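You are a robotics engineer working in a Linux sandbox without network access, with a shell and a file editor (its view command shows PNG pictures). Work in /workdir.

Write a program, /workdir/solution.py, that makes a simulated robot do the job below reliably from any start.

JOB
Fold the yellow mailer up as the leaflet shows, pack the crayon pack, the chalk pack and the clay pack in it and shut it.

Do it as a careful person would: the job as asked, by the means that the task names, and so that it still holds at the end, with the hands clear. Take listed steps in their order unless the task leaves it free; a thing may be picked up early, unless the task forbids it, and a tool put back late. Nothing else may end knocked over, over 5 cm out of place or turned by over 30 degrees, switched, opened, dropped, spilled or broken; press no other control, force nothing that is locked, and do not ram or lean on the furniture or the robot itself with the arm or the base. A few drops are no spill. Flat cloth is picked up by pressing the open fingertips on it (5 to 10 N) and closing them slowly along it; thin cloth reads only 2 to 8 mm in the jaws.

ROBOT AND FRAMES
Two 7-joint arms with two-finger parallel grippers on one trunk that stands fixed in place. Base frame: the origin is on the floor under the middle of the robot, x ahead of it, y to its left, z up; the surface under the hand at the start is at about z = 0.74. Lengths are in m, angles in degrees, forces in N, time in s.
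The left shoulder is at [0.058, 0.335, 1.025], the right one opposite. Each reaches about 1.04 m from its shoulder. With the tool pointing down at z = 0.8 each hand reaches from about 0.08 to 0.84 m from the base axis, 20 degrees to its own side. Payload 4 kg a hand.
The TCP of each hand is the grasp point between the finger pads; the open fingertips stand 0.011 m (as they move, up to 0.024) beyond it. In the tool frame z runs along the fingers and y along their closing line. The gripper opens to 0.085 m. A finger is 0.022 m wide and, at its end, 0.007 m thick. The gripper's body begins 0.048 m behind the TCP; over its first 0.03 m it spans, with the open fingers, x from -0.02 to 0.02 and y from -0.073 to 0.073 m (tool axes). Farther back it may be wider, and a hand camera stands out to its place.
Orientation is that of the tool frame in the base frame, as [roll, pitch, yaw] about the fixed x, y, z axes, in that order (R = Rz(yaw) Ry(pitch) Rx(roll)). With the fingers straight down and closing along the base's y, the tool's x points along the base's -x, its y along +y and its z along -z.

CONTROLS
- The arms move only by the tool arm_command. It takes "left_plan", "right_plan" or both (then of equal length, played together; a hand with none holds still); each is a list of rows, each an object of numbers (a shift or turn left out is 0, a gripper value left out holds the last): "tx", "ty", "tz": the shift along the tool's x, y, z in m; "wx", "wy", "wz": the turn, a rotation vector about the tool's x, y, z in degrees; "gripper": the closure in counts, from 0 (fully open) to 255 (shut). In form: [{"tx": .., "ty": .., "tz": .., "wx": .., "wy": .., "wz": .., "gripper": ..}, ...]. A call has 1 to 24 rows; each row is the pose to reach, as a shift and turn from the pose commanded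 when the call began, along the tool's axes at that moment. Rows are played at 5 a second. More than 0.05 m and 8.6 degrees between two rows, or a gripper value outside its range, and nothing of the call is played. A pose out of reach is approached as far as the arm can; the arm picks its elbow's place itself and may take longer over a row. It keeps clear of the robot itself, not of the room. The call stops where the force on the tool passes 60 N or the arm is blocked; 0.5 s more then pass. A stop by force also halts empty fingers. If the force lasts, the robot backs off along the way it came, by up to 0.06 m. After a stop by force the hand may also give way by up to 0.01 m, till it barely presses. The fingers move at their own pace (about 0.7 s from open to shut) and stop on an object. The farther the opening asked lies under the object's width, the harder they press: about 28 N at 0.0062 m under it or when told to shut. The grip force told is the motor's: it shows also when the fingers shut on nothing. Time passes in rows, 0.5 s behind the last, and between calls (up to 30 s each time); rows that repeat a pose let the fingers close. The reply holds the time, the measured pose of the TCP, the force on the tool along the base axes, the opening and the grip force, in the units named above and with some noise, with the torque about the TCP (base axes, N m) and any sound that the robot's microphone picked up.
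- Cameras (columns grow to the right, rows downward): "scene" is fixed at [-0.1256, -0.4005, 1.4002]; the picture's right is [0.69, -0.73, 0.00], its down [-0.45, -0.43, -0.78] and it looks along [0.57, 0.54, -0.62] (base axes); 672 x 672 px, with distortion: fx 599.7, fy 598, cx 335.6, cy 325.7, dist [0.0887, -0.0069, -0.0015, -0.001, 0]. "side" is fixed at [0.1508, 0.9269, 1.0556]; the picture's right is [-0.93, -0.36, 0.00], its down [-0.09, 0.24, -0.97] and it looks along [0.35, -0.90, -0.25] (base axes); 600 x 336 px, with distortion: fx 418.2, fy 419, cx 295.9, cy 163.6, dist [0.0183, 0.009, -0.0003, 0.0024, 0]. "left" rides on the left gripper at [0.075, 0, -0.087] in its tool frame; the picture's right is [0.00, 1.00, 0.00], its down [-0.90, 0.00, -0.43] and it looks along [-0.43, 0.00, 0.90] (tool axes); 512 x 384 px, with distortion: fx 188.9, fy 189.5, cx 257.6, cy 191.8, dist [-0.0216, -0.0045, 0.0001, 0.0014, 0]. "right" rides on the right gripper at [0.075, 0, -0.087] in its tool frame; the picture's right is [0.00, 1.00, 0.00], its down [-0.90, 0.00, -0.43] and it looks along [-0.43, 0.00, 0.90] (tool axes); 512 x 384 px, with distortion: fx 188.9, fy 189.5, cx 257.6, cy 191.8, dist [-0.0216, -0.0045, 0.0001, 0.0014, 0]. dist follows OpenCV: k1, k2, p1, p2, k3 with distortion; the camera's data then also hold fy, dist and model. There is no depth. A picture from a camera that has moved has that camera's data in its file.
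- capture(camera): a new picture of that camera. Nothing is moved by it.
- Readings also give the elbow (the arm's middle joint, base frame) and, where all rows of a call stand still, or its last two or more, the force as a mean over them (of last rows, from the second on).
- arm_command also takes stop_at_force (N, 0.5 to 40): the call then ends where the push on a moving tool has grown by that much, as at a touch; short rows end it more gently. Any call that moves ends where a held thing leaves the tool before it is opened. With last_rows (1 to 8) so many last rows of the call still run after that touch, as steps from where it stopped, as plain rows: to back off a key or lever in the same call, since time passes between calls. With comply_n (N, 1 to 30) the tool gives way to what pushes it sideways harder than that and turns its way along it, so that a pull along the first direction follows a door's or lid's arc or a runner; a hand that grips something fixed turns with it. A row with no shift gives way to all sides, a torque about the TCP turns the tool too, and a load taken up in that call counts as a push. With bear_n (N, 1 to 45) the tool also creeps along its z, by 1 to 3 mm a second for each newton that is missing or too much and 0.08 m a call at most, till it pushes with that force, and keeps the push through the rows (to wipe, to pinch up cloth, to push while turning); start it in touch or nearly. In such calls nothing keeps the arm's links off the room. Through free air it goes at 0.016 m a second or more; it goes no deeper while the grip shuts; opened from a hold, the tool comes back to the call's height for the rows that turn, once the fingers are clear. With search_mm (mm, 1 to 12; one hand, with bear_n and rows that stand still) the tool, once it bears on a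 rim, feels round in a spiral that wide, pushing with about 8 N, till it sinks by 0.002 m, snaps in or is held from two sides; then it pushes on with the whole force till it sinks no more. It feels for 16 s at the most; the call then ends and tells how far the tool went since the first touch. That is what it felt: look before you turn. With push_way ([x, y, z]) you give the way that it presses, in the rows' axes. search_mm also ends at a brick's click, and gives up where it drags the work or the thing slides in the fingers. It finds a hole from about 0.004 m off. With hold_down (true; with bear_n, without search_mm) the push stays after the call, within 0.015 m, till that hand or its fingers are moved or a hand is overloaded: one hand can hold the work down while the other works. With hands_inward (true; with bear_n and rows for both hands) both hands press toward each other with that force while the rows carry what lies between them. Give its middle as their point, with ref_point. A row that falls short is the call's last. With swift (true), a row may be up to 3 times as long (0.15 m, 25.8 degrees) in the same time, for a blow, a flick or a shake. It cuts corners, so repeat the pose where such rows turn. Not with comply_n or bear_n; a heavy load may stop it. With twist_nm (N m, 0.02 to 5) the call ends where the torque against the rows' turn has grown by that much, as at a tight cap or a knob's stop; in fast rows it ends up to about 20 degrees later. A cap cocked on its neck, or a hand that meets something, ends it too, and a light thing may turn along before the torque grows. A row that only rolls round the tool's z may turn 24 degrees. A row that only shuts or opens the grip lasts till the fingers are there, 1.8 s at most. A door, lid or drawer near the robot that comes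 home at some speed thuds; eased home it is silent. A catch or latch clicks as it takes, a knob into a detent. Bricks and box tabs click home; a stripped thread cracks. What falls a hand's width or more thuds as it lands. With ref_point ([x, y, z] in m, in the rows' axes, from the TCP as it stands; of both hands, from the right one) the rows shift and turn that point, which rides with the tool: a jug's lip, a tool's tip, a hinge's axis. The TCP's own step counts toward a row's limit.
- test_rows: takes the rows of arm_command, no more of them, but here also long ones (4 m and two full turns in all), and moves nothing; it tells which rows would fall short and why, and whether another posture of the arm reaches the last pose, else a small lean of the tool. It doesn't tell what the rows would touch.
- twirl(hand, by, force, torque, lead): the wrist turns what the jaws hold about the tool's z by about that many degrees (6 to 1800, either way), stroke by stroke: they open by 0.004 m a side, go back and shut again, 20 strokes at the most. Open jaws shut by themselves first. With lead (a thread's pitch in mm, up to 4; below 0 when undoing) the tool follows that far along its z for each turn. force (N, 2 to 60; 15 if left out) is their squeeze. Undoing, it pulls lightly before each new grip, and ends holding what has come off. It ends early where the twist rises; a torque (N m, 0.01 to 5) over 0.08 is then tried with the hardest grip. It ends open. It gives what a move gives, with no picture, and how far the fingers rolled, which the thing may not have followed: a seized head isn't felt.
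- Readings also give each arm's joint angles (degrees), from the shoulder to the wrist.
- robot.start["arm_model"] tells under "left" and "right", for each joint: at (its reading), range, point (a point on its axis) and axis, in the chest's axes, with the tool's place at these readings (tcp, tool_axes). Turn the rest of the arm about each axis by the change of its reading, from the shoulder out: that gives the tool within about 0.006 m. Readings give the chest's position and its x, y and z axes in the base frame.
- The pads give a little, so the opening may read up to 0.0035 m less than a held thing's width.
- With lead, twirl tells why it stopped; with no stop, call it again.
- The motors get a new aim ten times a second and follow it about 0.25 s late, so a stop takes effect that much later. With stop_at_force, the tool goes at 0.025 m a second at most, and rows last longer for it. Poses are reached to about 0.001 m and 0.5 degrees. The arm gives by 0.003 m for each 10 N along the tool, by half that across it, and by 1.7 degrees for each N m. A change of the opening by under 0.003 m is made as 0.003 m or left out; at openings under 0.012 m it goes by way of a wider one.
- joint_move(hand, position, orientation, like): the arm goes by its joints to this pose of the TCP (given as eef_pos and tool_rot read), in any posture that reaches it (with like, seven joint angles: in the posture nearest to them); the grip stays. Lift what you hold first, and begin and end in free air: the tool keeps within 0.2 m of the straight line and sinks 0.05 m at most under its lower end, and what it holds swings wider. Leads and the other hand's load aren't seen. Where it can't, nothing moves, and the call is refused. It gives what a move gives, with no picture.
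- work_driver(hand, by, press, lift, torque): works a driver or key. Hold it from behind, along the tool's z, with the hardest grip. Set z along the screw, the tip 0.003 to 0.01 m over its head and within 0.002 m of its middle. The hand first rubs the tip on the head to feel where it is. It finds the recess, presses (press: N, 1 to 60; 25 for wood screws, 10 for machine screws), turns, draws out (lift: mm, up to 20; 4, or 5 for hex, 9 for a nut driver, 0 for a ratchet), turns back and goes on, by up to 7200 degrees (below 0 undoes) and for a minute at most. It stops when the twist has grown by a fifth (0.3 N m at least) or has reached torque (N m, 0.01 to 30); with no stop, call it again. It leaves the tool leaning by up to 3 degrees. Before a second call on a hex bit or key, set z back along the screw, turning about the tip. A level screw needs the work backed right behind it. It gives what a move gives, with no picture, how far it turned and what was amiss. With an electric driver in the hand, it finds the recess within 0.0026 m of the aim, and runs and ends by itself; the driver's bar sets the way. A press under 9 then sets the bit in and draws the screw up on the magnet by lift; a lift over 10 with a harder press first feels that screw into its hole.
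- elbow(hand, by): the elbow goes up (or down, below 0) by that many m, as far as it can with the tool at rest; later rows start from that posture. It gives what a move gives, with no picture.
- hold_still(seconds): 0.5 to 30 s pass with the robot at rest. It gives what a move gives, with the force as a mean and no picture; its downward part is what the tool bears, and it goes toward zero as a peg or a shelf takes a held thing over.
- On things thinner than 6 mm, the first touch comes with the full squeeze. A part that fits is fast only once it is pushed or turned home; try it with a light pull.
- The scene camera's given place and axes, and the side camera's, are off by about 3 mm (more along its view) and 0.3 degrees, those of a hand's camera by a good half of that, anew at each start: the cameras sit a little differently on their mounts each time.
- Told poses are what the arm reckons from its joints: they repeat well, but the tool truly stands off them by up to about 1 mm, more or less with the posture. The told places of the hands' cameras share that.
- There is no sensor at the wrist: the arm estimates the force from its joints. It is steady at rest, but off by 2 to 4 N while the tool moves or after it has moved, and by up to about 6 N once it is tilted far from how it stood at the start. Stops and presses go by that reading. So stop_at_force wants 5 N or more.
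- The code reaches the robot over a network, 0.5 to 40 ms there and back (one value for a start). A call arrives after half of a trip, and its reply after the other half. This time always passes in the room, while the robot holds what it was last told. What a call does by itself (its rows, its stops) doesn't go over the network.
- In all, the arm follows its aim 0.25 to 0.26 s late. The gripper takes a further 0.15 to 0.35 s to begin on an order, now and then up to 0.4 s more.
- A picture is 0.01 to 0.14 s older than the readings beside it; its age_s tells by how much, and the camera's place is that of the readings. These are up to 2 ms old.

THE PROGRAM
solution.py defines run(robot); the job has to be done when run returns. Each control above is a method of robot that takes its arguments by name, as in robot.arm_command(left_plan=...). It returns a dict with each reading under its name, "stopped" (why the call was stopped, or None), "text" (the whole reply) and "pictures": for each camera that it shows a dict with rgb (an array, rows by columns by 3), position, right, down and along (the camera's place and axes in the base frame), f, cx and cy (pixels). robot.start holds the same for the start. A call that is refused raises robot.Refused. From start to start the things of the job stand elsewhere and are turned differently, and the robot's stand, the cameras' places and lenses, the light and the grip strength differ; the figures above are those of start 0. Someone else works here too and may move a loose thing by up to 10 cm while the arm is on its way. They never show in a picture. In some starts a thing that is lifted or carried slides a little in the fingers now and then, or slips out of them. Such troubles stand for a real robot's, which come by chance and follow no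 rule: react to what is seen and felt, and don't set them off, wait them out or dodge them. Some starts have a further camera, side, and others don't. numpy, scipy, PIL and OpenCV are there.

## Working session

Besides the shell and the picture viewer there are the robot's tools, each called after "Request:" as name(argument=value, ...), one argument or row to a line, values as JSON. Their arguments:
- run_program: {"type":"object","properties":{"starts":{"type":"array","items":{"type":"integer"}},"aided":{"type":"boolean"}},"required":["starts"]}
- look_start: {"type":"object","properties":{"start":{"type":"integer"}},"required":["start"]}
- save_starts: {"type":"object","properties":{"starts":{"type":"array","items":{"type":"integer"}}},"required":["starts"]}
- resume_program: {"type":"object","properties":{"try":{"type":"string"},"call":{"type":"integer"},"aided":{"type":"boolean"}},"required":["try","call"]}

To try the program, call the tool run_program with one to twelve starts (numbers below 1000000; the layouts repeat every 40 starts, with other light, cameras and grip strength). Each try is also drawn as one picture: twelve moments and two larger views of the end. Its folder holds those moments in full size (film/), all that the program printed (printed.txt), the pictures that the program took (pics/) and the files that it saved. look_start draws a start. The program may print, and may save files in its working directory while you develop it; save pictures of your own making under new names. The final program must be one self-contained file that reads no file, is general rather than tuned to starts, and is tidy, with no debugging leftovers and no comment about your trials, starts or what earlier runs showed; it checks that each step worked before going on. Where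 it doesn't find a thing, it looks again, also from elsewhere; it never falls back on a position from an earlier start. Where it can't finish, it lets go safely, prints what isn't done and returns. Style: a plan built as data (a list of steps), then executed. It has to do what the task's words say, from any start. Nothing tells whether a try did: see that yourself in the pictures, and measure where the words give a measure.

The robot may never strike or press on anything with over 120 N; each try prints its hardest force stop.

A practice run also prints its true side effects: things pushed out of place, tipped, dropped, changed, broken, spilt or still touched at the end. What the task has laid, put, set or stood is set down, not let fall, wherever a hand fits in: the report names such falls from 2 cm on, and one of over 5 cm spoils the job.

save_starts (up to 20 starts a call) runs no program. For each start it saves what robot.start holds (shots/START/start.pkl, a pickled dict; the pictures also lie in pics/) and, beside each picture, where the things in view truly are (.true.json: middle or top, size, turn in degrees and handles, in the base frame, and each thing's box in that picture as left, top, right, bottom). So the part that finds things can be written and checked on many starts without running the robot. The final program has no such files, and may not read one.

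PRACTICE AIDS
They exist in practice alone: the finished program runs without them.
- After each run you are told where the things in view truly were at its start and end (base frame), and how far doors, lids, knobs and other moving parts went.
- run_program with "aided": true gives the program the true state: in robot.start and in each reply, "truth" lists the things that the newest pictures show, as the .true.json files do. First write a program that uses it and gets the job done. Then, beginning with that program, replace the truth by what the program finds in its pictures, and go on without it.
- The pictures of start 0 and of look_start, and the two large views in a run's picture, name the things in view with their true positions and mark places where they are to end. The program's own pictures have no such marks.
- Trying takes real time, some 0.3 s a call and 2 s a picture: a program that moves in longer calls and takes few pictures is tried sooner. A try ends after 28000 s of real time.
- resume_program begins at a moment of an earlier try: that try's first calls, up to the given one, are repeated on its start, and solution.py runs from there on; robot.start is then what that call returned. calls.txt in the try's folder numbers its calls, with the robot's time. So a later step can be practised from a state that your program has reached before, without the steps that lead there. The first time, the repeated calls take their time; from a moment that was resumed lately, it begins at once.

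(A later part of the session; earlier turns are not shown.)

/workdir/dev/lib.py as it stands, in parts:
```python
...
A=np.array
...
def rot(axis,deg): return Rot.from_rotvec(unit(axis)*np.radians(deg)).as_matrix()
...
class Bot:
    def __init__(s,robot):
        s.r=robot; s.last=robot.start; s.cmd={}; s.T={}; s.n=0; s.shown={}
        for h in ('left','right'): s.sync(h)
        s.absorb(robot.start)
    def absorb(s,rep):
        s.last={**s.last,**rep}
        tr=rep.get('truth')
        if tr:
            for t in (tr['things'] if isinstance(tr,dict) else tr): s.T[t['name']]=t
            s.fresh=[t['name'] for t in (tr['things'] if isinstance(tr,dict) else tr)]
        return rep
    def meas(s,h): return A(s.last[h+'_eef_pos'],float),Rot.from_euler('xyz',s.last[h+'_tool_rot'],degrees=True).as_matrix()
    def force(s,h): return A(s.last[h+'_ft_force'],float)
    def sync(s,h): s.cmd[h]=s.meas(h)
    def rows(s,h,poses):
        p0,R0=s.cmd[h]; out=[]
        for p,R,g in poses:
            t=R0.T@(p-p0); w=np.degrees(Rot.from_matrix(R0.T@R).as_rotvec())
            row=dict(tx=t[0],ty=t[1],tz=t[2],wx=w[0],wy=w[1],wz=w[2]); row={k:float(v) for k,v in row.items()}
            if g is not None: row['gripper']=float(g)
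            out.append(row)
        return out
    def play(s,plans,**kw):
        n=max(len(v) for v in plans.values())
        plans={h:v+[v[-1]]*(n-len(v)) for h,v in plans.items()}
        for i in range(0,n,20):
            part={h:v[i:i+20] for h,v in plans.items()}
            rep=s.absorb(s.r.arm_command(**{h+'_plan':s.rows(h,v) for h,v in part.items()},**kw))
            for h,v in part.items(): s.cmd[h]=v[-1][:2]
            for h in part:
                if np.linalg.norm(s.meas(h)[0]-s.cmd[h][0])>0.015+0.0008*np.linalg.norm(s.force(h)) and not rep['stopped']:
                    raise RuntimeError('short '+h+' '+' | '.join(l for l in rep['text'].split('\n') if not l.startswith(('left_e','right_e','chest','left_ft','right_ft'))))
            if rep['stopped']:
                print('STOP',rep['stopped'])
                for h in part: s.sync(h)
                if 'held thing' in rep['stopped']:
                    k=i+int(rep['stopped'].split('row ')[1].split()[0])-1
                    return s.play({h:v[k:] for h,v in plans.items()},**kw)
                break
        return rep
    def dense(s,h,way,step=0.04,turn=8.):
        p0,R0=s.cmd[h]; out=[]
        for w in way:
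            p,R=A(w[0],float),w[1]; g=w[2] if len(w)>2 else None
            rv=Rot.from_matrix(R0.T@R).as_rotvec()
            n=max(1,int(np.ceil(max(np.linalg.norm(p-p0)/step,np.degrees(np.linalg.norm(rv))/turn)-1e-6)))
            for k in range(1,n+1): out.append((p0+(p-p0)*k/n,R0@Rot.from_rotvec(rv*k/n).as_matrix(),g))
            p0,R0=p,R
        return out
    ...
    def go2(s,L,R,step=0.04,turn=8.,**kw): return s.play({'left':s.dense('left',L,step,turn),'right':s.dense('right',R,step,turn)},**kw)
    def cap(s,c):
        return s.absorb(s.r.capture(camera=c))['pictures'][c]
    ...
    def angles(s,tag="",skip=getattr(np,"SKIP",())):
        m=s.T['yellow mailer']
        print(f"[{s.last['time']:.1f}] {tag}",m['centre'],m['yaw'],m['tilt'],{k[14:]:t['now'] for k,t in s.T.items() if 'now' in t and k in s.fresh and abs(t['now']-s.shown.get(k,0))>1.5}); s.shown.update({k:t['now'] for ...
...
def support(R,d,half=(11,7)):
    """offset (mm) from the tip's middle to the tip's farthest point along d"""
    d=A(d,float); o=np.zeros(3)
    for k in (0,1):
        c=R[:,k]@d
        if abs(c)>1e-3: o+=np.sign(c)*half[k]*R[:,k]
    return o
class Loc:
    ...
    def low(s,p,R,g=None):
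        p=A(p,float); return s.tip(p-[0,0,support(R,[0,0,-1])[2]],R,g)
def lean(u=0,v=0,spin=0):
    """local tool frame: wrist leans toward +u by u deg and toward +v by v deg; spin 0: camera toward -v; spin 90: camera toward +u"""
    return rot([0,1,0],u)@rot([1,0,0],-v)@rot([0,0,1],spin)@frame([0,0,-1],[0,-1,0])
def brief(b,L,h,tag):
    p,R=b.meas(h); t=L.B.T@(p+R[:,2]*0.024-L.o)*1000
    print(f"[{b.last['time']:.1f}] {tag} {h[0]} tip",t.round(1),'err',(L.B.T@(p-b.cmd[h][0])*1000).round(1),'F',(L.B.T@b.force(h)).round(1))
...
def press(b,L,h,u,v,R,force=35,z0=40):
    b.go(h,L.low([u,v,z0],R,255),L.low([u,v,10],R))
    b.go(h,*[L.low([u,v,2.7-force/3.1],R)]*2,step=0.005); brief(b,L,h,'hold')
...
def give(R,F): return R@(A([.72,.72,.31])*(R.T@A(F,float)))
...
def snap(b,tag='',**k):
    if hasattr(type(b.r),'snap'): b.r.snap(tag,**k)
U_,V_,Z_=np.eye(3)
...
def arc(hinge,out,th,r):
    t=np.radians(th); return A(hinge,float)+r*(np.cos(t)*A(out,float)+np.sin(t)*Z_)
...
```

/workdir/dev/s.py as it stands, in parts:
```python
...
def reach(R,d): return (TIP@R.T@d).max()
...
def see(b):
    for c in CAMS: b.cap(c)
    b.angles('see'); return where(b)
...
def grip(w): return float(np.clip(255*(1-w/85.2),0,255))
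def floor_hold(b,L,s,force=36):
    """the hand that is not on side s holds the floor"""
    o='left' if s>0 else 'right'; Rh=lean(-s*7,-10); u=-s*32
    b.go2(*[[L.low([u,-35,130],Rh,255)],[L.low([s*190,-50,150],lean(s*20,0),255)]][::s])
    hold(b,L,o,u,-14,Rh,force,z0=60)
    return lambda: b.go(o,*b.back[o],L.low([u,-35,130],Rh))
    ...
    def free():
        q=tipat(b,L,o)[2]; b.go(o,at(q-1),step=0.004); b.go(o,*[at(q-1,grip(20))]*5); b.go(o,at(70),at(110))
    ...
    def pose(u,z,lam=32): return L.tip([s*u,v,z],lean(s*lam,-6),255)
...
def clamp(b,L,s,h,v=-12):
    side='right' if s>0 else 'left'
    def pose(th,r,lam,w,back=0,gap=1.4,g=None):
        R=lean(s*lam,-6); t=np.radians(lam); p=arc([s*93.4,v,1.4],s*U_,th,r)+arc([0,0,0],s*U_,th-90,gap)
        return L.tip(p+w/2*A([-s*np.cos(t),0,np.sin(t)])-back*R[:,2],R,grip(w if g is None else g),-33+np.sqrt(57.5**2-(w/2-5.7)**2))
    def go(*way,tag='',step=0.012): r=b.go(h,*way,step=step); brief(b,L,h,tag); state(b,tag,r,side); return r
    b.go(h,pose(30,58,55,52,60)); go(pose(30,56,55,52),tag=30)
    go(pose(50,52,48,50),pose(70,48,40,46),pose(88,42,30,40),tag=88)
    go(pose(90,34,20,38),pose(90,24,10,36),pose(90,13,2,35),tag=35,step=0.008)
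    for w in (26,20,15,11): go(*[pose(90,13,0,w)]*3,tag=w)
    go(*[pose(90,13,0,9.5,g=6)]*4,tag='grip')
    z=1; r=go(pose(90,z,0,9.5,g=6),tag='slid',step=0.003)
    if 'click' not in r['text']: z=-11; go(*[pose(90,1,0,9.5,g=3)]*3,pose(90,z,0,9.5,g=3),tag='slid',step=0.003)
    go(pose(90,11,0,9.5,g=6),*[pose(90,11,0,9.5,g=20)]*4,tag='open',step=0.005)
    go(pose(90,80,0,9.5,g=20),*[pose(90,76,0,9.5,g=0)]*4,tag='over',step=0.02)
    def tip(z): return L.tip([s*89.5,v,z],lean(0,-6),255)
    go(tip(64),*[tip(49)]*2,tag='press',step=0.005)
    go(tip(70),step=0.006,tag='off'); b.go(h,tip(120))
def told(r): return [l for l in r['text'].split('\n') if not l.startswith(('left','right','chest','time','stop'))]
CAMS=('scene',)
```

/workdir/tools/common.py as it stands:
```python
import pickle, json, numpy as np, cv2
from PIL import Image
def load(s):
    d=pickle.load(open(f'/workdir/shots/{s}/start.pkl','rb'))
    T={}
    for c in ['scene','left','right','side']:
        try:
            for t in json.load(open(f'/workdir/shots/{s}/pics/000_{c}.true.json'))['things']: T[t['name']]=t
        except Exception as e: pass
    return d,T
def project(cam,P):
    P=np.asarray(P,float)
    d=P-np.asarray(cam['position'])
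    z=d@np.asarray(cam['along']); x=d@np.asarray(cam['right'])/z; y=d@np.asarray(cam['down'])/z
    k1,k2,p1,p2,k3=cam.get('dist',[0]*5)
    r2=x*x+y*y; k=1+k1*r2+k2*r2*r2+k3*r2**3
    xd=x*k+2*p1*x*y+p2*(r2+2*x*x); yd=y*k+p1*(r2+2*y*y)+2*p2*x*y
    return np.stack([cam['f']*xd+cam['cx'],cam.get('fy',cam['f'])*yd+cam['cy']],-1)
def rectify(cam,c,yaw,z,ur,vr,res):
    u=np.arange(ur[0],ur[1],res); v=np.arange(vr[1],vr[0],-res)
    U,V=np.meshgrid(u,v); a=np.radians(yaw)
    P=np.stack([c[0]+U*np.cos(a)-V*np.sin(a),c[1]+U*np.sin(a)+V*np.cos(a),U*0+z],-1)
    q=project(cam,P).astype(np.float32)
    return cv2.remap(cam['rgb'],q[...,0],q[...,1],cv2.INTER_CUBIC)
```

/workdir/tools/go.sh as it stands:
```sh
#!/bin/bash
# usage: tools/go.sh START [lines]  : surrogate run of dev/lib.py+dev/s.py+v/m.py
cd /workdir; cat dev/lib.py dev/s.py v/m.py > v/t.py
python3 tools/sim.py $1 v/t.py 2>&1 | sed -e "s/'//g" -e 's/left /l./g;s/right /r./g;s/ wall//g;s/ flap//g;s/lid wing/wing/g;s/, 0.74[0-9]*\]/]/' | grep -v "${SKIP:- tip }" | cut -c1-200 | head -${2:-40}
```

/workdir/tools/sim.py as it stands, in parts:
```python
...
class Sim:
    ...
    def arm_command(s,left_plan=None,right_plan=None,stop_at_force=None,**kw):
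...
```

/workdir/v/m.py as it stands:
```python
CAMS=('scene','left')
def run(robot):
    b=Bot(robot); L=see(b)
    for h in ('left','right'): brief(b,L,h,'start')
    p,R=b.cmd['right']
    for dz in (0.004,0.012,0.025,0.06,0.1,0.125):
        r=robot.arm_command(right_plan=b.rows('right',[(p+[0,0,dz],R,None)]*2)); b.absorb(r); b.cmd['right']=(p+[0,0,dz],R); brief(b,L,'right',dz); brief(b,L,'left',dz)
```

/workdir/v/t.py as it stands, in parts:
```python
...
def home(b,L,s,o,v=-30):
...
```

```bash
cd /workdir
cat tools/sim.py; tail -2 runs/052_start34/calls.txt
```

```text
"""own surrogate of the job: python3 tools/sim.py START [file] ; robot.snap(tag) draws into v/s.png"""
import sys,os; sys.path.insert(0,'/workdir/tools')
from common import *
for f in ('lib','kin','shape','blank'): exec(open(f'/workdir/dev/{f}.py').read())
import mujoco as mj
from scipy.spatial import ConvexHull
PAN=panels(); TY={'front wall':.35,'back wall':.37,'lid':.32,'tuck flap':.30,'ear':.11,'wing':.17,'outer wall':.2,'wall top':.175,'inner wall':.16}
WR=0.095
def fmt(a): return ' '.join('%.6g'%x for x in np.ravel(a))
def quat(R): q=Rot.from_matrix(R).as_quat(); return [q[3],*q[:3]]
def links(half):
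    reach=-33+np.sqrt(57.5**2-(half-5.7)**2); out=[]
    for s in (1,-1):
        for a,b in ((A([half+25,reach-50]),A([58+half*0.22,-66-half*0.45])),(A([half+7.5,reach-44]),A([13,-77]))):
            d=b-a; out.append((A([0,s*(a[0]+b[0])/2,(a[1]+b[1])/2]),rot([1,0,0],np.degrees(np.arctan2(-s*d[0],d[1])))))
    return reach,out
def build(box,packs,mu):
    ms=[]; 
    def body(n):
        par,p,w,o=PAN[n]; v=A([(x,y,z) for x,y in o for z in (-1.4,1.4)])/1000; ms.append(f'<mesh name="{n}" vertex="{fmt(v)}"/>')
        s=f'<body name="{n}"'+(f' pos="{box[0]} {box[1]} 0.7414" quat="{fmt(quat(rot([0,0,1],box[2])))}"><freejoint name="box"/>' if par is None else f'><joint name="{n}" pos="{p[0]/1000} {p[1]/1000} 0" axis="{w[1]} {-w[0]} 0" range="-34 178" armature="2e-5" damping="0.002" frictionloss="0.001" solreffriction="0.004 1" solimpfriction="0.99 0.99 0.001" solreflimit="0.004 1"/>')
        s+=f'<geom name="{n}" type="mesh" mesh="{n}" density="170" rgba="0.9 0.75 0.15 1"/>'
        return s+''.join(body(k) for k in PAN if PAN[k][0]==n)+'</body>'
    B=body('floor'); H=''; act=''
    for s in (1,-1): ms.append(f'<mesh name="wedge{s}" vertex="{fmt(A([(x,s*y,z) for x in (-10.5,10.5) for y,z in ((6,-4),(13,-6),(31,-49),(19,-56),(6,-37))])/1000)}"/>')
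    for i,h in enumerate(('left','right')):
        bit=2<<i; C=f'contype="{bit}" conaffinity="{7-bit}" rgba="{0.35+0.2*(1-i)} 0.35 {0.35+0.2*i} 1" mass="0.001" friction="{mu} 0.005 0.0001"'
        def g(n,c,hs,t='box',R=np.eye(3)): return f'<geom name="{h[0]}:{n}" type="{t}" pos="{fmt(A(c)/1000)}" size="{fmt(A(hs)/1000)}" quat="{fmt(quat(R))}" {C}/>'
        H+=f'<body name="{h}" gravcomp="1"><inertial pos="0 0 0" mass="2" diaginertia="0.02 0.02 0.02"/>'
        for k,a in enumerate(np.eye(3)): H+=f'<joint name="{h}t{k}" type="slide" axis="{fmt(a)}"/>'; act+=f'<position joint="{h}t{k}" kp="3200" kv="130"/>'
        for k,a in enumerate(np.eye(3)): H+=f'<joint name="{h}r{k}" axis="{fmt(a)}"/>'; act+=f'<position joint="{h}r{k}" kp="33.7" kv="1.4"/>'
        H+=f'<body name="{h}tcp" pos="0 0 {-WR}" quat="{fmt(quat(DOWN))}" gravcomp="1">'
        H+=g('body',(0,0,-100),(38,24),'cylinder')+g('wrist',(0,0,-190),(42,70),'cylinder')+g('palm',(0,0,-64),(20,30,15))+g('block',(-48,0,-98),(12,16,18))+g('cam',(78,0,-100),(17,14,17))+g('camarm',(50,0,-115),(16,8,8))+g('module',(58,0,-150),(24,46,14))
        for k,(c,R) in enumerate(links(0)[1]): H+=g(f'link{k}',c,(13.5,6,32) if k%2==0 else (19.5,7,31),R=R)
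        for s in (1,-1):
            H+=g(f'knuckle{s}',(0,s*45,-80),(12,17,9))
            H+=f'<body name="{h}f{s}" gravcomp="1"><inertial pos="0 0 0" mass="0.1" diaginertia="1e-4 1e-4 1e-4"/><joint name="{h}y{s}" type="slide" axis="0 {s} 0" range="0 0.0426" damping="150" solreflimit="0.004 1"/><joint name="{h}z{s}" type="slide" axis="0 0 1"/>'+g(f'pad{s}',(0,s*3.5,-18.5),(11,3.5,18.5))+f'<geom name="{h[0]}:wedge{s}" type="mesh" mesh="wedge{s}" {C}/></body>'
            act+=f'<position joint="{h}y{s}" kp="20000" forcerange="-30 30"/><position joint="{h}z{s}" kp="50000" kv="100"/>'
        H+='</body></body>'
    P=''.join(f'<body name="{n}" pos="{c[0]} {c[1]} 0.7535" quat="{fmt(quat(rot([0,0,1],y)))}"><freejoint/><geom name="{n}" type="box" size="0.039 0.021 0.0085" mass="0.04" rgba="{col} 1"/></body><geom type="box" pos="{c[0]} {c[1]} 0.7425" size="0.05 0.05 0.0025" rgba=".9 .9 .9 1"/>' for (n,c,y),col in zip(packs,('0.8 0.1 0.1','0.1 0.2 0.8','0.1 0.6 0.2')))
    eq=''.join(f'<joint joint1="{h}y1" joint2="{h}y-1" solref="0.004 1"/>' for h in ('left','right'))
    eq+=''.join(f'<connect name="{h}lock" body1="{h} inner wall" body2="floor" anchor="{s*0.2167} 0 0" active="false" solref="0.004 1"/>' for h,s in (('left',-1),('right',1)))
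    ex=''.join(f'<exclude body1="{h} outer wall" body2="{h} inner wall"/><exclude body1="floor" body2="{h} inner wall"/>' for h in ('left','right'))+'<exclude body1="front wall" body2="right outer wall"/><exclude body1="front wall" body2="left outer wall"/>'
    return f'<mujoco><option timestep="0.001" integrator="implicitfast" cone="elliptic" impratio="30" noslip_iterations="2"><flag midphase="disable"/></option><default><geom friction="0.4 0.005 0.0001" solref="0.003 1" solimp="0.99 0.999 0.0005"/></default><asset>{"".join(ms)}</asset><worldbody><geom name="table" type="plane" pos="0 0 0.74" size="2 2 1"/>{B}{H}{P}</worldbody><equality>{eq}</equality><contact>{ex}</contact><actuator>{act}</actuator></mujoco>'
class Sim:
    class Refused(Exception): pass
    def __init__(s,n,box=None,fold={},keep=0.515,mu=0.55,stiff=1.,err=(0,0,0),talk=True):
        s.start,T=load(n); s.arm={h:Arm(s.start,h) for h in ('left','right')}; s.q={h:a.q0 for h,a in s.arm.items()}; s.keep=keep; s.err=err; s.talk=talk
        m=T['yellow mailer']; packs=[(k,T[k]['centre'],T[k]['yaw']) for k in ('crayon pack','chalk pack','clay pack')]
        s.m=m=mj.MjModel.from_xml_string(build(box or (*m['centre'][:2],m['yaw']),packs,mu)); s.d=d=mj.MjData(m)
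        s.names=[k for k in PAN if k!='floor']; s.j=A([m.joint(k).id for k in s.names]); s.qa=m.jnt_qposadr[s.j]; s.da=m.jnt_dofadr[s.j]
        s.ty=stiff*A([next(v for k,v in TY.items() if n.endswith(k)) for n in s.names]); m.dof_frictionloss[s.da]=0.02*s.ty
        s.set=A([next((v for k,v in fold.items() if n.endswith(k)),0.) for n in s.names],float); d.qpos[s.qa]=np.radians(s.set)
        s.pose={h:a.fk(a.q0)[:2] for h,a in s.arm.items()}; s.half={h:42.6 for h in s.arm}; s.aim=dict(s.half); s.eul={h:np.zeros(3) for h in s.arm}
        s.hq={h:m.joint(h+'t0').qposadr[0] for h in s.arm}; s.lk={h:[m.geom(f'{h[0]}:link{k}').id for k in range(4)] for h in s.arm}
        for i,h in enumerate(s.arm):
            d.ctrl[10*i:10*i+6]=d.qpos[s.hq[h]:s.hq[h]+6]=s.joints(h,*s.pose[h]); d.qpos[s.hq[h]+6:s.hq[h]+10]=[.0426,.011,.0426,.011]
        s.shown={h:-1 for h in s.arm}; s.n=0; s.pics=[]; s.touch={}; s.lock={}; s.hard=0; s.notes=[]
        for k in range(20): s.tick()
        s.start={**s.start,**s.rep()}
    def joints(s,h,p,R):
        e=Rot.from_matrix(R@DOWN.T).as_euler('XYZ'); e[2]+=2*np.pi*np.round((s.eul[h][2]-e[2])/2/np.pi); s.eul[h]=e
        return np.r_[p-R[:,2]*WR,e]
    def tick(s):
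        m,d=s.m,s.d; th=np.degrees(d.qpos[s.qa]); c=1/s.keep-1
        for sg in (1,-1):
            x=sg*(th-s.set)-(13+c*np.abs(s.set)); over=x>0
            if over.any(): s.set[over]+=sg*x[over]*s.keep
        fr=s.ty*np.minimum(0.12,0.02+np.abs(s.set)/400); m.dof_frictionloss[s.da]=fr; m.jnt_stiffness[s.j]=(s.ty-fr)/np.radians(13+c*np.abs(s.set)); m.qpos_spring[s.qa]=np.radians(s.set)
        for i,h in enumerate(s.arm):
            s.half[h]+=np.clip(s.aim[h]-s.half[h],-0.6,0.6); real=float(np.clip(d.qpos[s.hq[h]+6]*1000,0,42.6))
            if abs(real-s.shown[h])>0.05:
                reach,L=links(real); s.shown[h]=real; d.ctrl[10*i+7]=d.ctrl[10*i+9]=reach/1000
                for g,(p,R) in zip(s.lk[h],L): m.geom_pos[g]=p/1000; m.geom_quat[g]=quat(R)
            d.ctrl[10*i+6]=d.ctrl[10*i+8]=s.half[h]/1000
            if h not in s.lock:
                sg=1 if h=='right' else -1; b=d.body(h+' inner wall'); f=d.body('floor')
                p=f.xmat.reshape(3,3).T@(b.xpos+b.xmat.reshape(3,3)@[sg*.2167,0,0]-f.xpos)
                if abs(p[0]*sg-0.0867)<0.002 and p[2]<0.004:
                    e=m.equality(h+'lock'); e.data[3:6]=[sg*.0867,0,.0016]; d.eq_active[e.id]=1; s.lock[h]=1; s.say('CLICK',h)
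        mj.mj_step(m,d,10)
    def say(s,*a):
        s.notes.append(a)
        if s.talk: print('   ##',*a)
    def force(s,h):
        i=0 if h=='left' else 10; return -s.d.actuator_force[i:i+3].copy()
    def contacts(s):
        f=np.zeros(6)
        for k,c in enumerate(s.d.contact):
            a,b=sorted((s.m.geom(c.geom[0]).name,s.m.geom(c.geom[1]).name),key=lambda n:n[1:2]!=':')
            if a[1:2]==':':
                mj.mj_contactForce(s.m,s.d,k,f); key=a.rstrip('-10123')+'>'+b
                if f[0]>0.15: s.touch[key]=max(s.touch.get(key,0),f[0])
    def truth(s):
        d=s.d; out=[]; f=d.body('floor'); R=f.xmat.reshape(3,3)
        def thing(n,b,e=(0,0,0)): R=b.xmat.reshape(3,3); return dict(name=n,centre=(b.xpos+[e[0]/1000,e[1]/1000,0]).round(4).tolist(),yaw=round(float(np.degrees(np.arctan2(R[1,0],R[0,0])))+e[2],1),tilt=round(float(np.degrees(np.arccos(min(1,R[2,2])))),1))
        out.append(thing('yellow mailer',f,s.err)); Re=rot([0,0,1],s.err[2])@R
        for n,a in zip(s.names,s.qa): out.append(dict(name='yellow mailer '+n,now=round(float(np.degrees(d.qpos[a])),1),pivot=(A(out[0]['centre'])+Re@A([*PAN[n][1],0])/1000).tolist()))
        return out+[thing(n,d.body(n)) for n in ('crayon pack','chalk pack','clay pack')]
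    def rep(s,stopped=None):
        r=dict(time=s.d.time,stopped=stopped,text='',pictures=s.start['pictures'],truth=s.truth())
        for h in s.arm:
            b=s.d.body(h+'tcp'); r.update({h+'_eef_pos':b.xpos.copy(),h+'_tool_rot':Rot.from_matrix(b.xmat.reshape(3,3)).as_euler('xyz',degrees=True),h+'_ft_force':s.force(h),h+'_ft_torque':[0,0,0],h+'_opening':2*s.d.qpos[s.hq[h]+6],h+'_joint angles':np.degrees(s.q[h]).round(1)})
        return r
    def arm_command(s,left_plan=None,right_plan=None,stop_at_force=None,**kw):
        s.n+=1; plans={h:p for h,p in (('left',left_plan),('right',right_plan)) if p}; base=dict(s.pose); msg=set(); s.touch={}; stopped=None; f0={h:s.force(h) for h in plans}; arms=1e9
        for i in range(len(next(iter(plans.values())))):
            J={}; n=20
            for h,pl in plans.items():
                r=pl[i]; p0,R0=base[h]; p=p0+R0@A([r.get(k,0) for k in('tx','ty','tz')]); R=R0@Rot.from_rotvec(np.radians([r.get(k,0) for k in('wx','wy','wz')])).as_matrix()
                step=np.linalg.norm(p-s.pose[h][0]); w=logR(s.pose[h][1].T@R)
                if step>0.0501 or np.degrees(np.linalg.norm(w))>(24 if np.hypot(w[0],w[1])<1e-3 else 8.61): raise s.Refused('row too long')
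                if stop_at_force: n=max(n,int(step/0.025*100))
                s.q[h],e=s.arm[h].ik(p,R,s.q[h],push=0.15); s.pose[h]=(p,R)
                if 'gripper' in r: s.aim[h]=42.6*(1-r['gripper']/255)-(2 if r['gripper']>=255 else 0)
                mg=np.degrees(np.minimum(s.q[h]-s.arm[h].lo,s.arm[h].hi-s.q[h]))
                if e>1e-3: msg.add(f'{h} UNREACHABLE j{mg.argmin()+1}')
                elif mg.min()<4: msg.add(f'{h} near limit j{mg.argmin()+1}')
                k=0 if h=='left' else 10; J[h]=(k,s.d.ctrl[k:k+6].copy(),s.joints(h,p,R))
            segs=[np.vstack([np.linspace(P[a],P[b],8) for a,b in ((1,3),(3,5),(5,6))]) for P in (s.arm[h].fk(s.q[h])[2] for h in s.arm)]
            arms=min(arms,np.linalg.norm(segs[0][:,None]-segs[1],axis=2).min()*1000-95)
            for t in range(1,n+1):
                for k,a,b in J.values(): s.d.ctrl[k:k+6]=a+(b-a)*t/n
                s.tick()
                if t%5==0:
                    s.contacts()
                    for h in plans:
                        F=s.force(h); s.hard=max(s.hard,np.linalg.norm(F))
                        if np.linalg.norm(F)>60 or (stop_at_force and np.linalg.norm(F-f0[h])>stop_at_force): stopped=h+' force'
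                if stopped: break
            if stopped:
                for h,(k,a,b) in J.items():
                    s.d.ctrl[k:k+6]=s.d.qpos[s.hq[h]:s.hq[h]+6]; B=s.d.body(h+'tcp'); s.pose[h]=(B.xpos.copy(),B.xmat.reshape(3,3).copy())
                break
        for t in range(30): s.tick()
        s.contacts()
        if arms<10: msg.add('arms %.0f'%arms)
        odd={k:round(float(v),1) for k,v in s.touch.items() if not(':pad>' in k and k[6:8] not in('l:','r:'))}
        if msg or odd: s.say('call',s.n,sorted(msg),odd)
        return s.rep(stopped)
    def capture(s,camera): s.n+=1; return s.rep()
    def hold_still(s,seconds):
        for t in range(int(seconds*100)): s.tick()
        return s.rep()
    def snap(s,tag='',views=((-60,30),),size=300,span=400,at=(0,0,0),hide=()):
        m,d=s.m,s.d; f=d.body('floor'); yaw=np.degrees(np.arctan2(f.xmat[3],f.xmat[0])); F=[]
        for g in range(1,m.ngeom):
            z=m.geom_size[g]
            if m.geom(g).name in hide: continue
            if m.geom_type[g]==mj.mjtGeom.mjGEOM_MESH: i=m.geom_dataid[g]; V=m.mesh_vert[m.mesh_vertadr[i]:m.mesh_vertadr[i]+m.mesh_vertnum[i]].astype(float)
            elif m.geom_type[g]==mj.mjtGeom.mjGEOM_BOX: V=A([(a,b,c) for a in(-1,1) for b in(-1,1) for c in(-1,1)])*z
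            else: V=A([(z[0]*np.cos(t),z[0]*np.sin(t),c*z[1]) for t in np.arange(12)*np.pi/6 for c in(-1,1)])
            V=V@d.geom_xmat[g].reshape(3,3).T+d.geom_xpos[g]; Hh=ConvexHull(V); F+=[(V[t],e[:3],m.geom_rgba[g,:3],g) for t,e in zip(Hh.simplices,Hh.equations)]
        for az,el in views:
            a,e=np.radians([az+yaw,el]); w=A([np.cos(a)*np.cos(e),np.sin(a)*np.cos(e),np.sin(e)]); r=A([-np.sin(a),np.cos(a),0]); M=A([r,-np.cross(w,r),w])*size/span*1000
            im=np.full((size,size,3),235,np.uint8); Z=np.full((size,size),-1e9); I=np.zeros((size,size),int); c=f.xpos+[0,0,0.06]+f.xmat.reshape(3,3)@A(at)/1000
            for V,n,col,g in F:
                if n@w<0.02: continue
                P=(V-c)@M.T+[size/2,size/2,0]; lo=np.clip(np.floor(P[:,:2].min(0)).astype(int),0,size); hi=np.clip(np.ceil(P[:,:2].max(0)).astype(int)+1,0,size)
                if (hi<=lo).any(): continue
                k=np.zeros((hi-lo)[::-1],np.uint8); cv2.fillConvexPoly(k,((P[:,:2]-lo)*16).astype(np.int32),1,shift=4); nn=M@n; Y,X=np.mgrid[lo[1]:hi[1],lo[0]:hi[0]]
                z=np.clip(P[0,2]-(nn[0]*(X-P[0,0])+nn[1]*(Y-P[0,1]))/nn[2],P[:,2].min(),P[:,2].max()); sl=np.s_[lo[1]:hi[1],lo[0]:hi[0]]; k=(k>0)&(z>Z[sl])
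                Z[sl][k]=z[k]; I[sl][k]=g; im[sl][k]=np.clip(col*255*(0.7+0.3*n@unit(w+[0,0,1]+0.6*r)),0,255)
            E=(I!=np.roll(I,1,0))|(I!=np.roll(I,1,1)); im[E]=im[E]//2; cv2.putText(im,str(tag),(3,13),0,0.45,(200,0,0)); s.pics.append(im)
    def save(s,cols=5):
        if s.pics:
            P=s.pics+[s.pics[0]*0]*(-len(s.pics)%cols); Image.fromarray(np.vstack([np.hstack(P[i:i+cols]) for i in range(0,len(P),cols)])).save('/workdir/v/s.png')
if __name__=='__main__':
    ns={}; exec(open(sys.argv[2] if len(sys.argv)>2 else '/workdir/solution.py').read(),ns); t=time.time()
    f=Sim(int(sys.argv[1]),**ns.get('SIM',{}))
    try: ns['run'](f)
    finally: f.save(); print('sim',f.n,'calls',round(f.d.time),'s; real',round(time.time()-t),'hardest',round(f.hard))
280 382.5 s arm_command
281 383.5 s arm_command
```

```bash
cd /workdir
python3 - <<'E'
s=open('dev/lib.py').read()
a=s.index("    def play(s,plans,**kw):"); z=s.index("    def dense(")
new='''    def play(s,plans,**kw):
        n=max(len(v) for v in plans.values())
        plans={h:v+[v[-1]]*(n-len(v)) for h,v in plans.items()}
        for i in range(0,n,20):
            part={h:v[i:i+20] for h,v in plans.items()}
            rep=s.absorb(s.r.arm_command(**{h+'_plan':s.rows(h,v) for h,v in part.items()},**kw))
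            s.clicks+='click' in rep['text']
            for h,v in part.items(): s.cmd[h]=v[-1][:2]
            for h in part:
                if np.linalg.norm(s.meas(h)[0]-s.cmd[h][0])>0.015+0.0008*np.linalg.norm(s.force(h)) and not rep['stopped']:
                    raise RuntimeError('short '+h+' '+' | '.join(l for l in rep['text'].split('\\n') if not l.startswith(('left_e','right_e','chest','left_ft','right_ft'))))
            if rep['stopped']:
                print('STOP',rep['stopped'][:70]); was=dict(s.cmd)
                for h in was: s.sync(h)
                if 'held thing' in rep['stopped']:
                    k=i+int(rep['stopped'].split('row ')[1].split()[0])-1
                    return s.play({h:plans[h][k:] if h in plans else [(*was[h],None)] for h in was},**kw)
                break
        return rep
'''
s=s[:a]+new+s[z:]
s=s.replace("s.n=0; s.shown={}","s.n=0; s.shown={}; s.clicks=0")
open('dev/lib.py','w').write(s)
s=open('dev/s.py').read()
s=s.replace("    b.go(h,pose(30,58,55,52,60))","    clicks=b.clicks; b.go(h,pose(30,58,55,52,60))").replace("if 'click' not in r['text']: z=-11","if b.clicks==clicks: z=-11")
s=s.replace("CAMS=('scene',)\n","")
s+='''def now(b,k): return b.T['yellow mailer '+k]['now']
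def up(a): return arc([0,0,0],-V_,90-a,1)
LID=A([0,49,60.4])
def wing(b,L,h,s):
    lam0=now(b,'back wall')+now(b,'lid')-90
    def at(th,r=38,dz=0,more=0,flex=1):
        lam=lam0+flex*np.interp(th,[0,15,90,165,180],[0,9,0,-10,-13]); n=up(lam+90)
        t=np.radians(th); e=s*np.cos(t)*U_+np.sin(t)*n; d=-s*np.sin(t)*U_+np.cos(t)*n
        R=lean(s*np.interp(th,[0,90,170],[26,30,22]),np.interp(th,[0,90,170],[0,-12,-25]))
        return L.tip(LID+s*82*U_+48*up(lam)+r*e-d*(reach(R,d)+1.4-more)+dz*Z_,R,255)
    b.go(h,at(0,130,40,-5),at(0,110,20,-22),at(0,38,0,-16)); snap(b,'',views=((-90+s*70,20),),at=(0,0,50))
    for a,c in ((-10,60),(60,130),(130,180)):
        b.go(h,*[at(t,more=np.interp(t,[0,120,180],[2,3,4])) for t in np.arange(a+10,c+1,10)]); brief(b,L,h,c); b.angles(); snap(b,c,views=((-90+s*40,45),),at=(0,0,50))
    b.go(h,*[at(t,flex=(t-75)/105) for t in range(168,71,-12)],at(72,70,20,-6,0)); b.angles('released')
def wings(b):
    for s,h in ((1,'right'),(-1,'left')):
        L=see(b); free=floor_hold(b,L,s); wing(b,L,h,s); free()
def pack(b,L,name,u,push):
    h='right'; t=b.T[name]; yaw=(t['yaw']+180)%180-270; P=Loc(A([*t['centre'][:2],0.745]),rot(Z_,yaw)); R=lean(0,-22)
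    def at(M,u,v,z,w=None): return M.low([u,v+3,z],R,None if w is None else grip(w))
    b.go(h,at(P,0,0,150,60),at(P,0,0,30)); b.go(h,at(P,0,0,4),step=0.012); b.go(h,*[at(P,0,0,4,38)]*4); print(name,b.last[h+'_opening'],b.last[h+'_gripper_force'])
    b.go(h,at(P,0,0,25),step=0.012); b.go(h,at(P,0,0,120),at(L,u/2+30,-25,100),at(L,u/2,3,75)); snap(b,'',views=((-30,30),))
    z=7.3 if push else 15.5
    b.go(h,at(L,u/2,3,50),at(L,u,3,25),step=0.02); b.go(h,at(L,u,3,z),step=0.006); brief(b,L,h,'down'); snap(b,'',views=((-60,50),))
    b.go(h,*[at(L,u,3,z,50)]*3); b.go(h,at(L,u,3,30),step=0.012)
    if push:
        s=np.sign(u); b.go(h,at(L,u-s*40,3,30,0),*[at(L,u-s*40,3,30)]*2); b.go(h,at(L,u-s*40,3,6),at(L,s*(push-37),3,6),at(L,0,3,8),step=0.012)
    b.go(h,at(L,0,0,60),at(L,0,-25,110)); b.cap(h); t=b.T[name]; print(name,(L.B.T@(A(t['centre'])-L.o)*1000).round(1),t['yaw'],t['tilt']); b.angles()
def packs(b):
    L=see(b); b.go('left',L.low([-230,-60,150],lean()))
    for n,u,p in (('crayon pack',-20,53),('chalk pack',20,53),('clay pack',0,0)): pack(b,L,n,u,p)
def chain(u,lam,tau,r): return LID+u*U_+94.5*up(lam)+r*up(lam+tau)
def tuck(b,L,h):
    lam0=now(b,'back wall')+now(b,'lid')-90; t0=now(b,'tuck flap'); V=dict(views=((0,0),),at=(0,0,50),hide=('right lid wing','right outer wall','right inner wall','right front ear','right back ear'))
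    def at(tau,F,off=0,lam=None):
        if lam is None: lam=np.interp(tau,[t0,55],[lam0,12])
        R=lean(0,-np.interp(tau,[20,60,110],[5,14,32])); d=-up(lam)
        return L.tip(chain(0,lam,tau,54)-off*R[:,2]+0.5*F*d,R,255)
    b.go(h,at(t0,0,50),at(t0,0,8)); b.go(h,at(t0,0,0),at(t0,12),step=0.004); brief(b,L,h,'touch'); b.angles()
    def F(t): return min(22,6.5/np.sin(np.radians(t)))
    for a,c in ((t0,45),(45,75),(75,110)):
        b.go(h,*[at(t,F(t)) for t in np.linspace(a,c,7)[1:]]); brief(b,L,h,c); b.angles(); snap(b,c,**V)
    b.go(h,*[at(t,0,lam=(t-45)/5) for t in range(100,44,-11)],at(45,0,30,0)); b.angles('released')
def shut(b,L):
    V=dict(views=((0,0),),at=(0,0,50),hide=('right lid wing','right outer wall','right inner wall','right front ear','right back ear'))
    lam0=now(b,'back wall')+now(b,'lid')-90; t0=now(b,'tuck flap'); RB=lean(-28,16)
    def B(lam,P,N=0,off=0):
        p=chain(-14,lam,0,0)+(1.9+off)*Z_-support(RB,-Z_,(0,7))
        return L.tip(p+give(RB,-P*up(lam)+N*up(lam+90)),RB,255)
    def Ap(lam,tau,r,F,lv=None):
        a=lam+tau; R=lean(28,np.interp(a,[60,120,155],[0,-22,-35]) if lv is None else lv); d=up(a+90)
        return L.tip(chain(18,lam,tau,r)-d*(reach(R,d)+1.4)+give(R,F*d),R,255)
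    def go(l,r,tag,**k): b.go2(l,r,**k); brief(b,L,'left',tag); brief(b,L,'right',tag); b.angles(); snap(b,tag,**V)
    lam=lam0+3
    b.go2([B(lam0,0,0,60),B(lam0,0,0,14)],[L.tip([90,-60,220],lean(28,0),255),Ap(lam0,t0,46,-50)])
    b.go('left',B(lam0,0),B(lam,20),B(lam,20),step=0.004); brief(b,L,'left','corner'); b.angles()
    go([B(lam,20)],[Ap(lam,t,44,np.interp(t,[60,110],[0,7])) for t in range(60,121,10)],120,step=0.012)
    go([B(lam,20)],[Ap(lam,t,44,7) for t in (130,140,150,158)],158,step=0.012)
    def lv(l): return np.interp(l,[0,50],[-22,-8])
    def P(l): return np.interp(l,[3,14,30,50,66],[20,16,7,3,1])
    def N(l): return np.interp(l,[lam,16],[0,3.7])
    go([B(lam,20)],[Ap(lam,t,44,(t-80)/12) for t in (145,130,116)]+[Ap(lam,100,44,0),Ap(lam,95,33,0,lv(0)),Ap(lam,116,33,5,lv(0))],116,step=0.012)
    for a,c in ((lam,30),(30,50),(50,66)):
        ls=np.linspace(a,c,7)[1:]; go([B(l,P(l),N(l)) for l in ls],[Ap(l,116,33,5,lv(l)) for l in ls],c)
    go([B(l,0,4) for l in (66,67,68,70,72)],[Ap(66,116,33,0,-8),Ap(66,105,30,0,-8),Ap(66,85,28,0,-8),L.tip([60,-90,100],lean(28,-8))],'in',step=0.012)
    for l,n in ((80,7),(88,12),(90,25)): b.go('left',*[B(l,0,n)]*2,step=0.004); brief(b,L,'left',l); b.angles(); snap(b,l,**V); print(b.clicks)
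    b.go('left',B(90,0,0),B(90,0,0,10),step=0.005); b.go('left',B(90,0,0,100)); b.angles('end')
'''
open('dev/s.py','w').write(s)
open('v/m.py','w').write('''CAMS=()
SIM=dict(box=(0.427,0.223,-95),fold={'wall':90,'ear':90,'top':90,'tuck flap':19.2})
def run(robot):
    b=Bot(robot); L=see(b); b.go2([L.low([-100,-60,250],lean(),255)],[L.low([160,-40,250],lean(),255)]); wings(b)
''')
E
tools/go.sh 34 50
```

```text
   ## CLICK left
   ## CLICK right
[0.2] see [0.427, 0.223] -95.0 0.0 {front: 90.0, back: 90.0, tuck: 19.2, r.front ear: 90.0, r.back ear: 90.0, r.outer: 90.0, r.wall top: 90.0, r.inner: 90.0, l.front ear: 90.0, l.back ear: 90.0, l.out
   ## call 1 [l.near limit j7] {}
[2.1] see [0.4269, 0.223] -95.0 0.0 {}
[8.8]  [0.4056, 0.22] -117.7 0.2 {front: 85.4}
   ## call 7 [] {l:link>front: 27.4, r:link>lid: 1.4}
[10.5]  [0.3968, 0.2227] -124.8 0.4 {r.wall top: 86.5, r.inner: 93.4, l.wall top: 86.5, l.inner: 93.4}
   ## call 8 [] {r:link>lid: 1.6, r:body>tuck: 1.7, l:link>front: 68.2}
[11.8]  [0.3934, 0.2244] -128.3 0.4 {tuck: 21.4}
   ## call 9 [] {r:body>tuck: 0.8, l:link>front: 81.8}
[14.1] released [0.3852, 0.2283] -135.4 0.4 {}
[15.6] see [0.3859, 0.2284] -135.5 0.0 {}
   ## call 11 [l.UNREACHABLE j6, l.near limit j7] {r:wedge>lid: 0.6, r:link>tuck: 0.5}
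   ## call 12 [] {r:link>tuck: 2.4, r:camarm>tuck: 13.1, r:link>lid: 13.6, r:module>tuck: 64.5, r:body>lid: 4.4}
STOP r.force
   ## call 13 [] {r:module>tuck: 57.1, r:link>lid: 2.8, r:body>lid: 7.2}
STOP r.force
   ## call 14 [] {r:body>lid: 9.0, r:module>tuck: 65.1}
STOP r.force
   ## call 15 [l.UNREACHABLE j6, l.near limit j7] {r:module>tuck: 1.0}
   ## call 16 [l.near limit j7] {r:module>tuck: 1.2, l:wedge>l.wing: 3.3, l:link>l.wing: 10.3, r:camarm>tuck: 7.0}
[22.7]  [0.3537, 0.3261] -158.8 0.1 {l.wing: 1.6}
   ## call 17 [] {r:camarm>tuck: 22.5, l:link>l.wing: 34.9, l:wedge>l.wing: 14.8, r:module>tuck: 15.9, r:link>lid: 44.7, r:cam>r.wing: 20.7, r:cam>tuck: 14.3, l:link>tuck: 8.8, l:link>lid: 57.2, l:pal
[24.4]  [0.3457, 0.3309] -168.0 8.7 {lid: 7.8, r.wing: -12.3, l.wing: 26.1}
   ## call 18 [] {r:link>lid: 33.4, l:palm>tuck: 60.0, r:cam>tuck: 9.4, r:camarm>tuck: 25.7, r:module>tuck: 20.5, r:cam>r.wing: 14.6, l:link>l.wing: 24.3, l:wedge>l.wing: 16.6}
STOP l.force
[25.0]  [0.3522, 0.3299] -168.8 2.5 {lid: -0.3, r.wing: -14.6, l.wing: 23.8}
   ## call 19 [] {r:link>lid: 50.0, l:palm>tuck: 64.0, r:cam>tuck: 29.4, r:camarm>tuck: 19.4, r:module>tuck: 33.8, r:cam>r.wing: 15.0, l:wedge>l.wing: 3.6}
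STOP l.force
[25.5] released [0.3536, 0.3367] -170.4 5.6 {tuck: 24.7, r.wing: -20.6, l.wing: 21.2}
   ## call 20 [] {r:link>lid: 28.2, l:palm>tuck: 33.6, r:cam>tuck: 18.3, r:camarm>tuck: 34.1, r:module>tuck: 26.8, r:cam>r.wing: 14.6, l:wedge>l.wing: 4.9}
STOP r.force
sim 20 calls 26 s; real 7 hardest 76
```

```bash
cd /workdir; SKIP=xxx tools/go.sh 34 14
```

```text
   ## CLICK left
   ## CLICK right
[0.2] see [0.427, 0.223] -95.0 0.0 {front: 90.0, back: 90.0, tuck: 19.2, r.front ear: 90.0, r.back ear: 90.0, r.outer: 90.0, r.wall top: 90.0, r.inner: 90.0, l.front ear: 90.0, l.back ear: 90.0, l.out
   ## call 1 [l.near limit j7] {}
[2.1] see [0.4269, 0.223] -95.0 0.0 {}
[5.4] hold l tip [-32.2 -14.5   4.2] err [1.3 1.7 9.7] F [ 0.6  0.9 31.5]
[8.8] 60 r tip [111.3  20.5 107.5] err [-0.  0. -0.] F [-0. -0.  0.]
[8.8]  [0.4056, 0.22] -117.7 0.2 {front: 85.4}
   ## call 7 [] {l:link>front: 27.4, r:link>lid: 1.4}
[10.5] 130 r tip [ 63.8  21.  112.4] err [0.  0.1 0.1] F [0.1 0.1 0.2]
[10.5]  [0.3968, 0.2227] -124.8 0.4 {r.wall top: 86.5, r.inner: 93.4, l.wall top: 86.5, l.inner: 93.4}
   ## call 8 [] {r:link>lid: 1.6, r:body>tuck: 1.7, l:link>front: 68.2}
[11.8] 180 r tip [ 44.1  54.6 108.7] err [ 0.1 -0.3  0.2] F [ 0.5 -0.7  1.7]
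[11.8]  [0.3934, 0.2244] -128.3 0.4 {tuck: 21.4}
```

View /workdir/v/s.png

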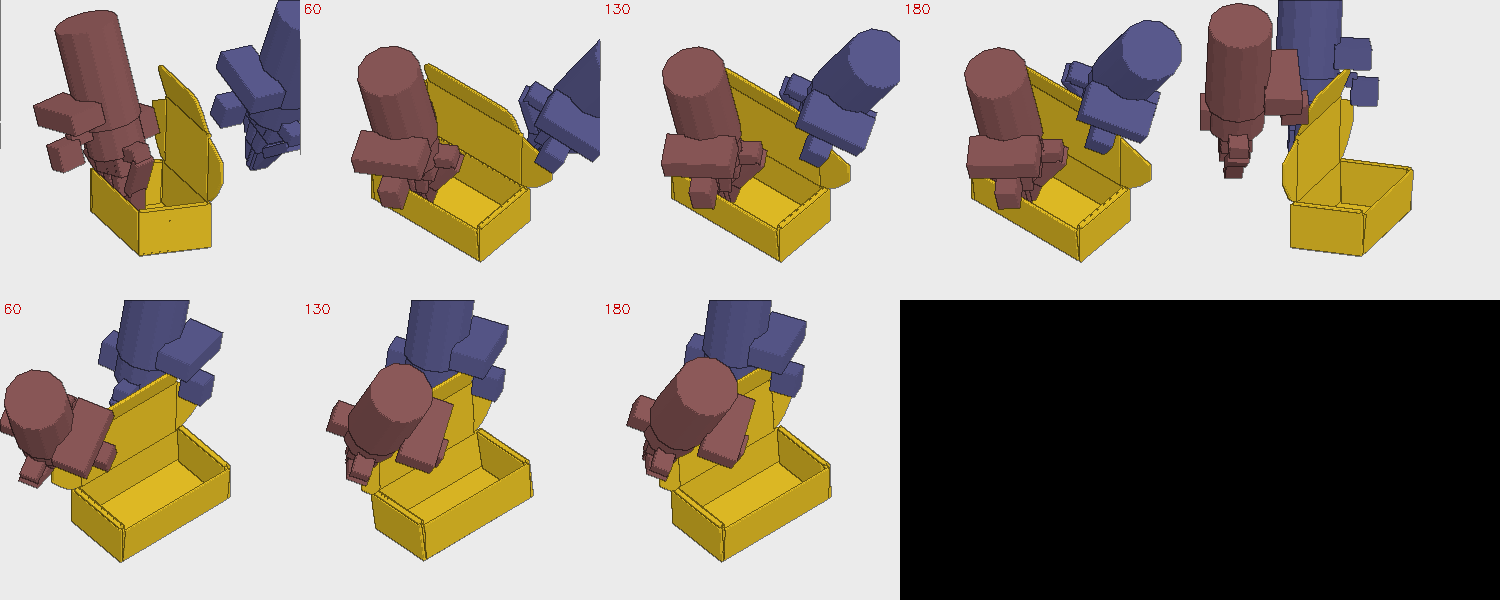

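```bash
cd /workdir; sed -e 's/((-10,60),(60,130),(130,180))/((-10,0),(0,10),(10,20),(20,30))/' dev/s.py > v/s2.py; cat dev/lib.py v/s2.py v/m.py > v/t.py; sed -i 's/^        b.go(h,\*\[at(t,more=np.interp(t,\[0,120,180\],\[2,3,4\]))/        b.go(h,*[at(t,more=np.interp(t,[0,120,180],[2,3,4]))/; s/^def run(robot):/def run(robot):\n    f=robot.arm_command\n    def g(**k): r=f(**k); print(robot.touch,[(robot.m.geom(c.geom[0]).name,robot.m.geom(c.geom[1]).name,(c.pos*1000).round()) for c in robot.d.contact if "wing" in robot.m.geom(c.geom[0]).name+robot.m.geom(c.geom[1]).name or 0 in c.geom]); return r\n    robot.arm_command=g/' v/t.py; python3 tools/sim.py 34 v/t.py 2>&1 | sed -n 11,24p | cut -c1-700; cat dev/blank.py
```

```text
{'l:pad>floor': np.float64(43.46996824134611)} [('table', 'floor', array([490., 294., 739.])), ('table', 'floor', array([432., 116., 740.])), ('table', 'floor', array([339., 147., 740.]))]
{'l:pad>floor': np.float64(40.1862847118365)} [('table', 'floor', array([400., 325., 739.])), ('table', 'floor', array([333., 150., 740.])), ('table', 'front wall', array([398., 322., 740.])), ('table', 'left outer wall', array([400., 326., 740.]))]
[7.6] 0 r tip [120.   61.2 108. ] err [-0.  0. -0.] F [-0. -0.  0.]
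[7.6]  [0.4122, 0.2197, 0.7408] -111.3 0.5 {'front wall': 87.8, 'back wall': 88.3}
{'l:pad>floor': np.float64(38.54302923944377)} [('table', 'floor', array([492., 284., 740.])), ('table', 'floor', array([416., 114., 740.])), ('table', 'floor', array([326., 155., 740.]))]
[8.1] 10 r tip [121.3  49.7 108.6] err [-0.  0. -0.] F [ 0. -0.  0.]
[8.1]  [0.4093, 0.2195, 0.7409] -114.3 0.2 {'front wall': 86.0}
{'l:pad>floor': np.float64(37.094507275718044)} [('table', 'floor', array([405., 325., 739.])), ('table', 'floor', array([321., 159., 740.]))]
[8.6] 20 r tip [121.6  41.3 107.8] err [-0.  0. -0.] F [ 0. -0. -0.]
[8.6]  [0.4064, 0.2199, 0.7408] -116.9 0.3 {}
   ## call 9 [] {'l:link>front wall': 49.2}
{'l:pad>floor': np.float64(40.6683503752209), 'l:link>front wall': np.float64(49.198640693260906)} [('table', 'floor', array([406., 326., 739.])), ('table', 'floor', array([316., 162., 740.])), ('table', 'front wall', array([403., 324., 740.]))]
[9.1] 30 r tip [121.   36.2 107.4] err [-0.  0. -0.] F [-0. -0. -0.]
[9.1]  [0.4041, 0.2205, 0.7407] -118.9 0.4 {}
def panels():
    """name: (parent, a point of the crease, the way the panel points when flat, outline), mm in the flat blank"""
    def both(half): return half+[(-u,v) for u,v in half[::-1]]
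    P={'floor':(None,(0,0),(0,1),both([(93.4,-49),(93.4,49)])),
       'front wall':('floor',(0,-49),(0,-1),both([(90,-107.5),(90,-49)])),
       'back wall':('floor',(0,49),(0,1),both([(90,49),(90,108)])),
       'lid':('back wall',(0,108),(0,1),both([(82,108),(82,202.5)])),
       'tuck flap':('lid',(0,202.5),(0,1),both([(77.5,202.5),(77.5,236),(75,246),(68,253.5),(58,256.5)]))}
    ear=[(90,52),(131,52),(135.5,56),(135.5,90),(110,105.5),(90,106)]
    for side,s in (('right',1),('left',-1)):
        for name,parent,u,outline in (
            ('front ear','front wall',90,[(a,-b) for a,b in ear]),('back ear','back wall',90,ear),
            ('lid wing','lid',82,[(82,111),(95,114),(107,122),(117,132),(133,151),(133,179),(82,197)]),
            ('outer wall','floor',93.4,[(93.4,-50.5),(152.5,-50.5),(152.5,50.5),(93.4,50.5)]),
            ('wall top',side+' outer wall',152.5,[(152.5,-46.5),(159.2,-46.5),(159.2,46.5),(152.5,46.5)]),
            ('inner wall',side+' wall top',159.2,[(159.2,-46.5),(216.7,-43.3),(216.7,43.3),(159.2,46.5)])):
            P[side+' '+name]=(parent,(s*u,0),(s,0),[(s*a,b) for a,b in outline])
    return P
```

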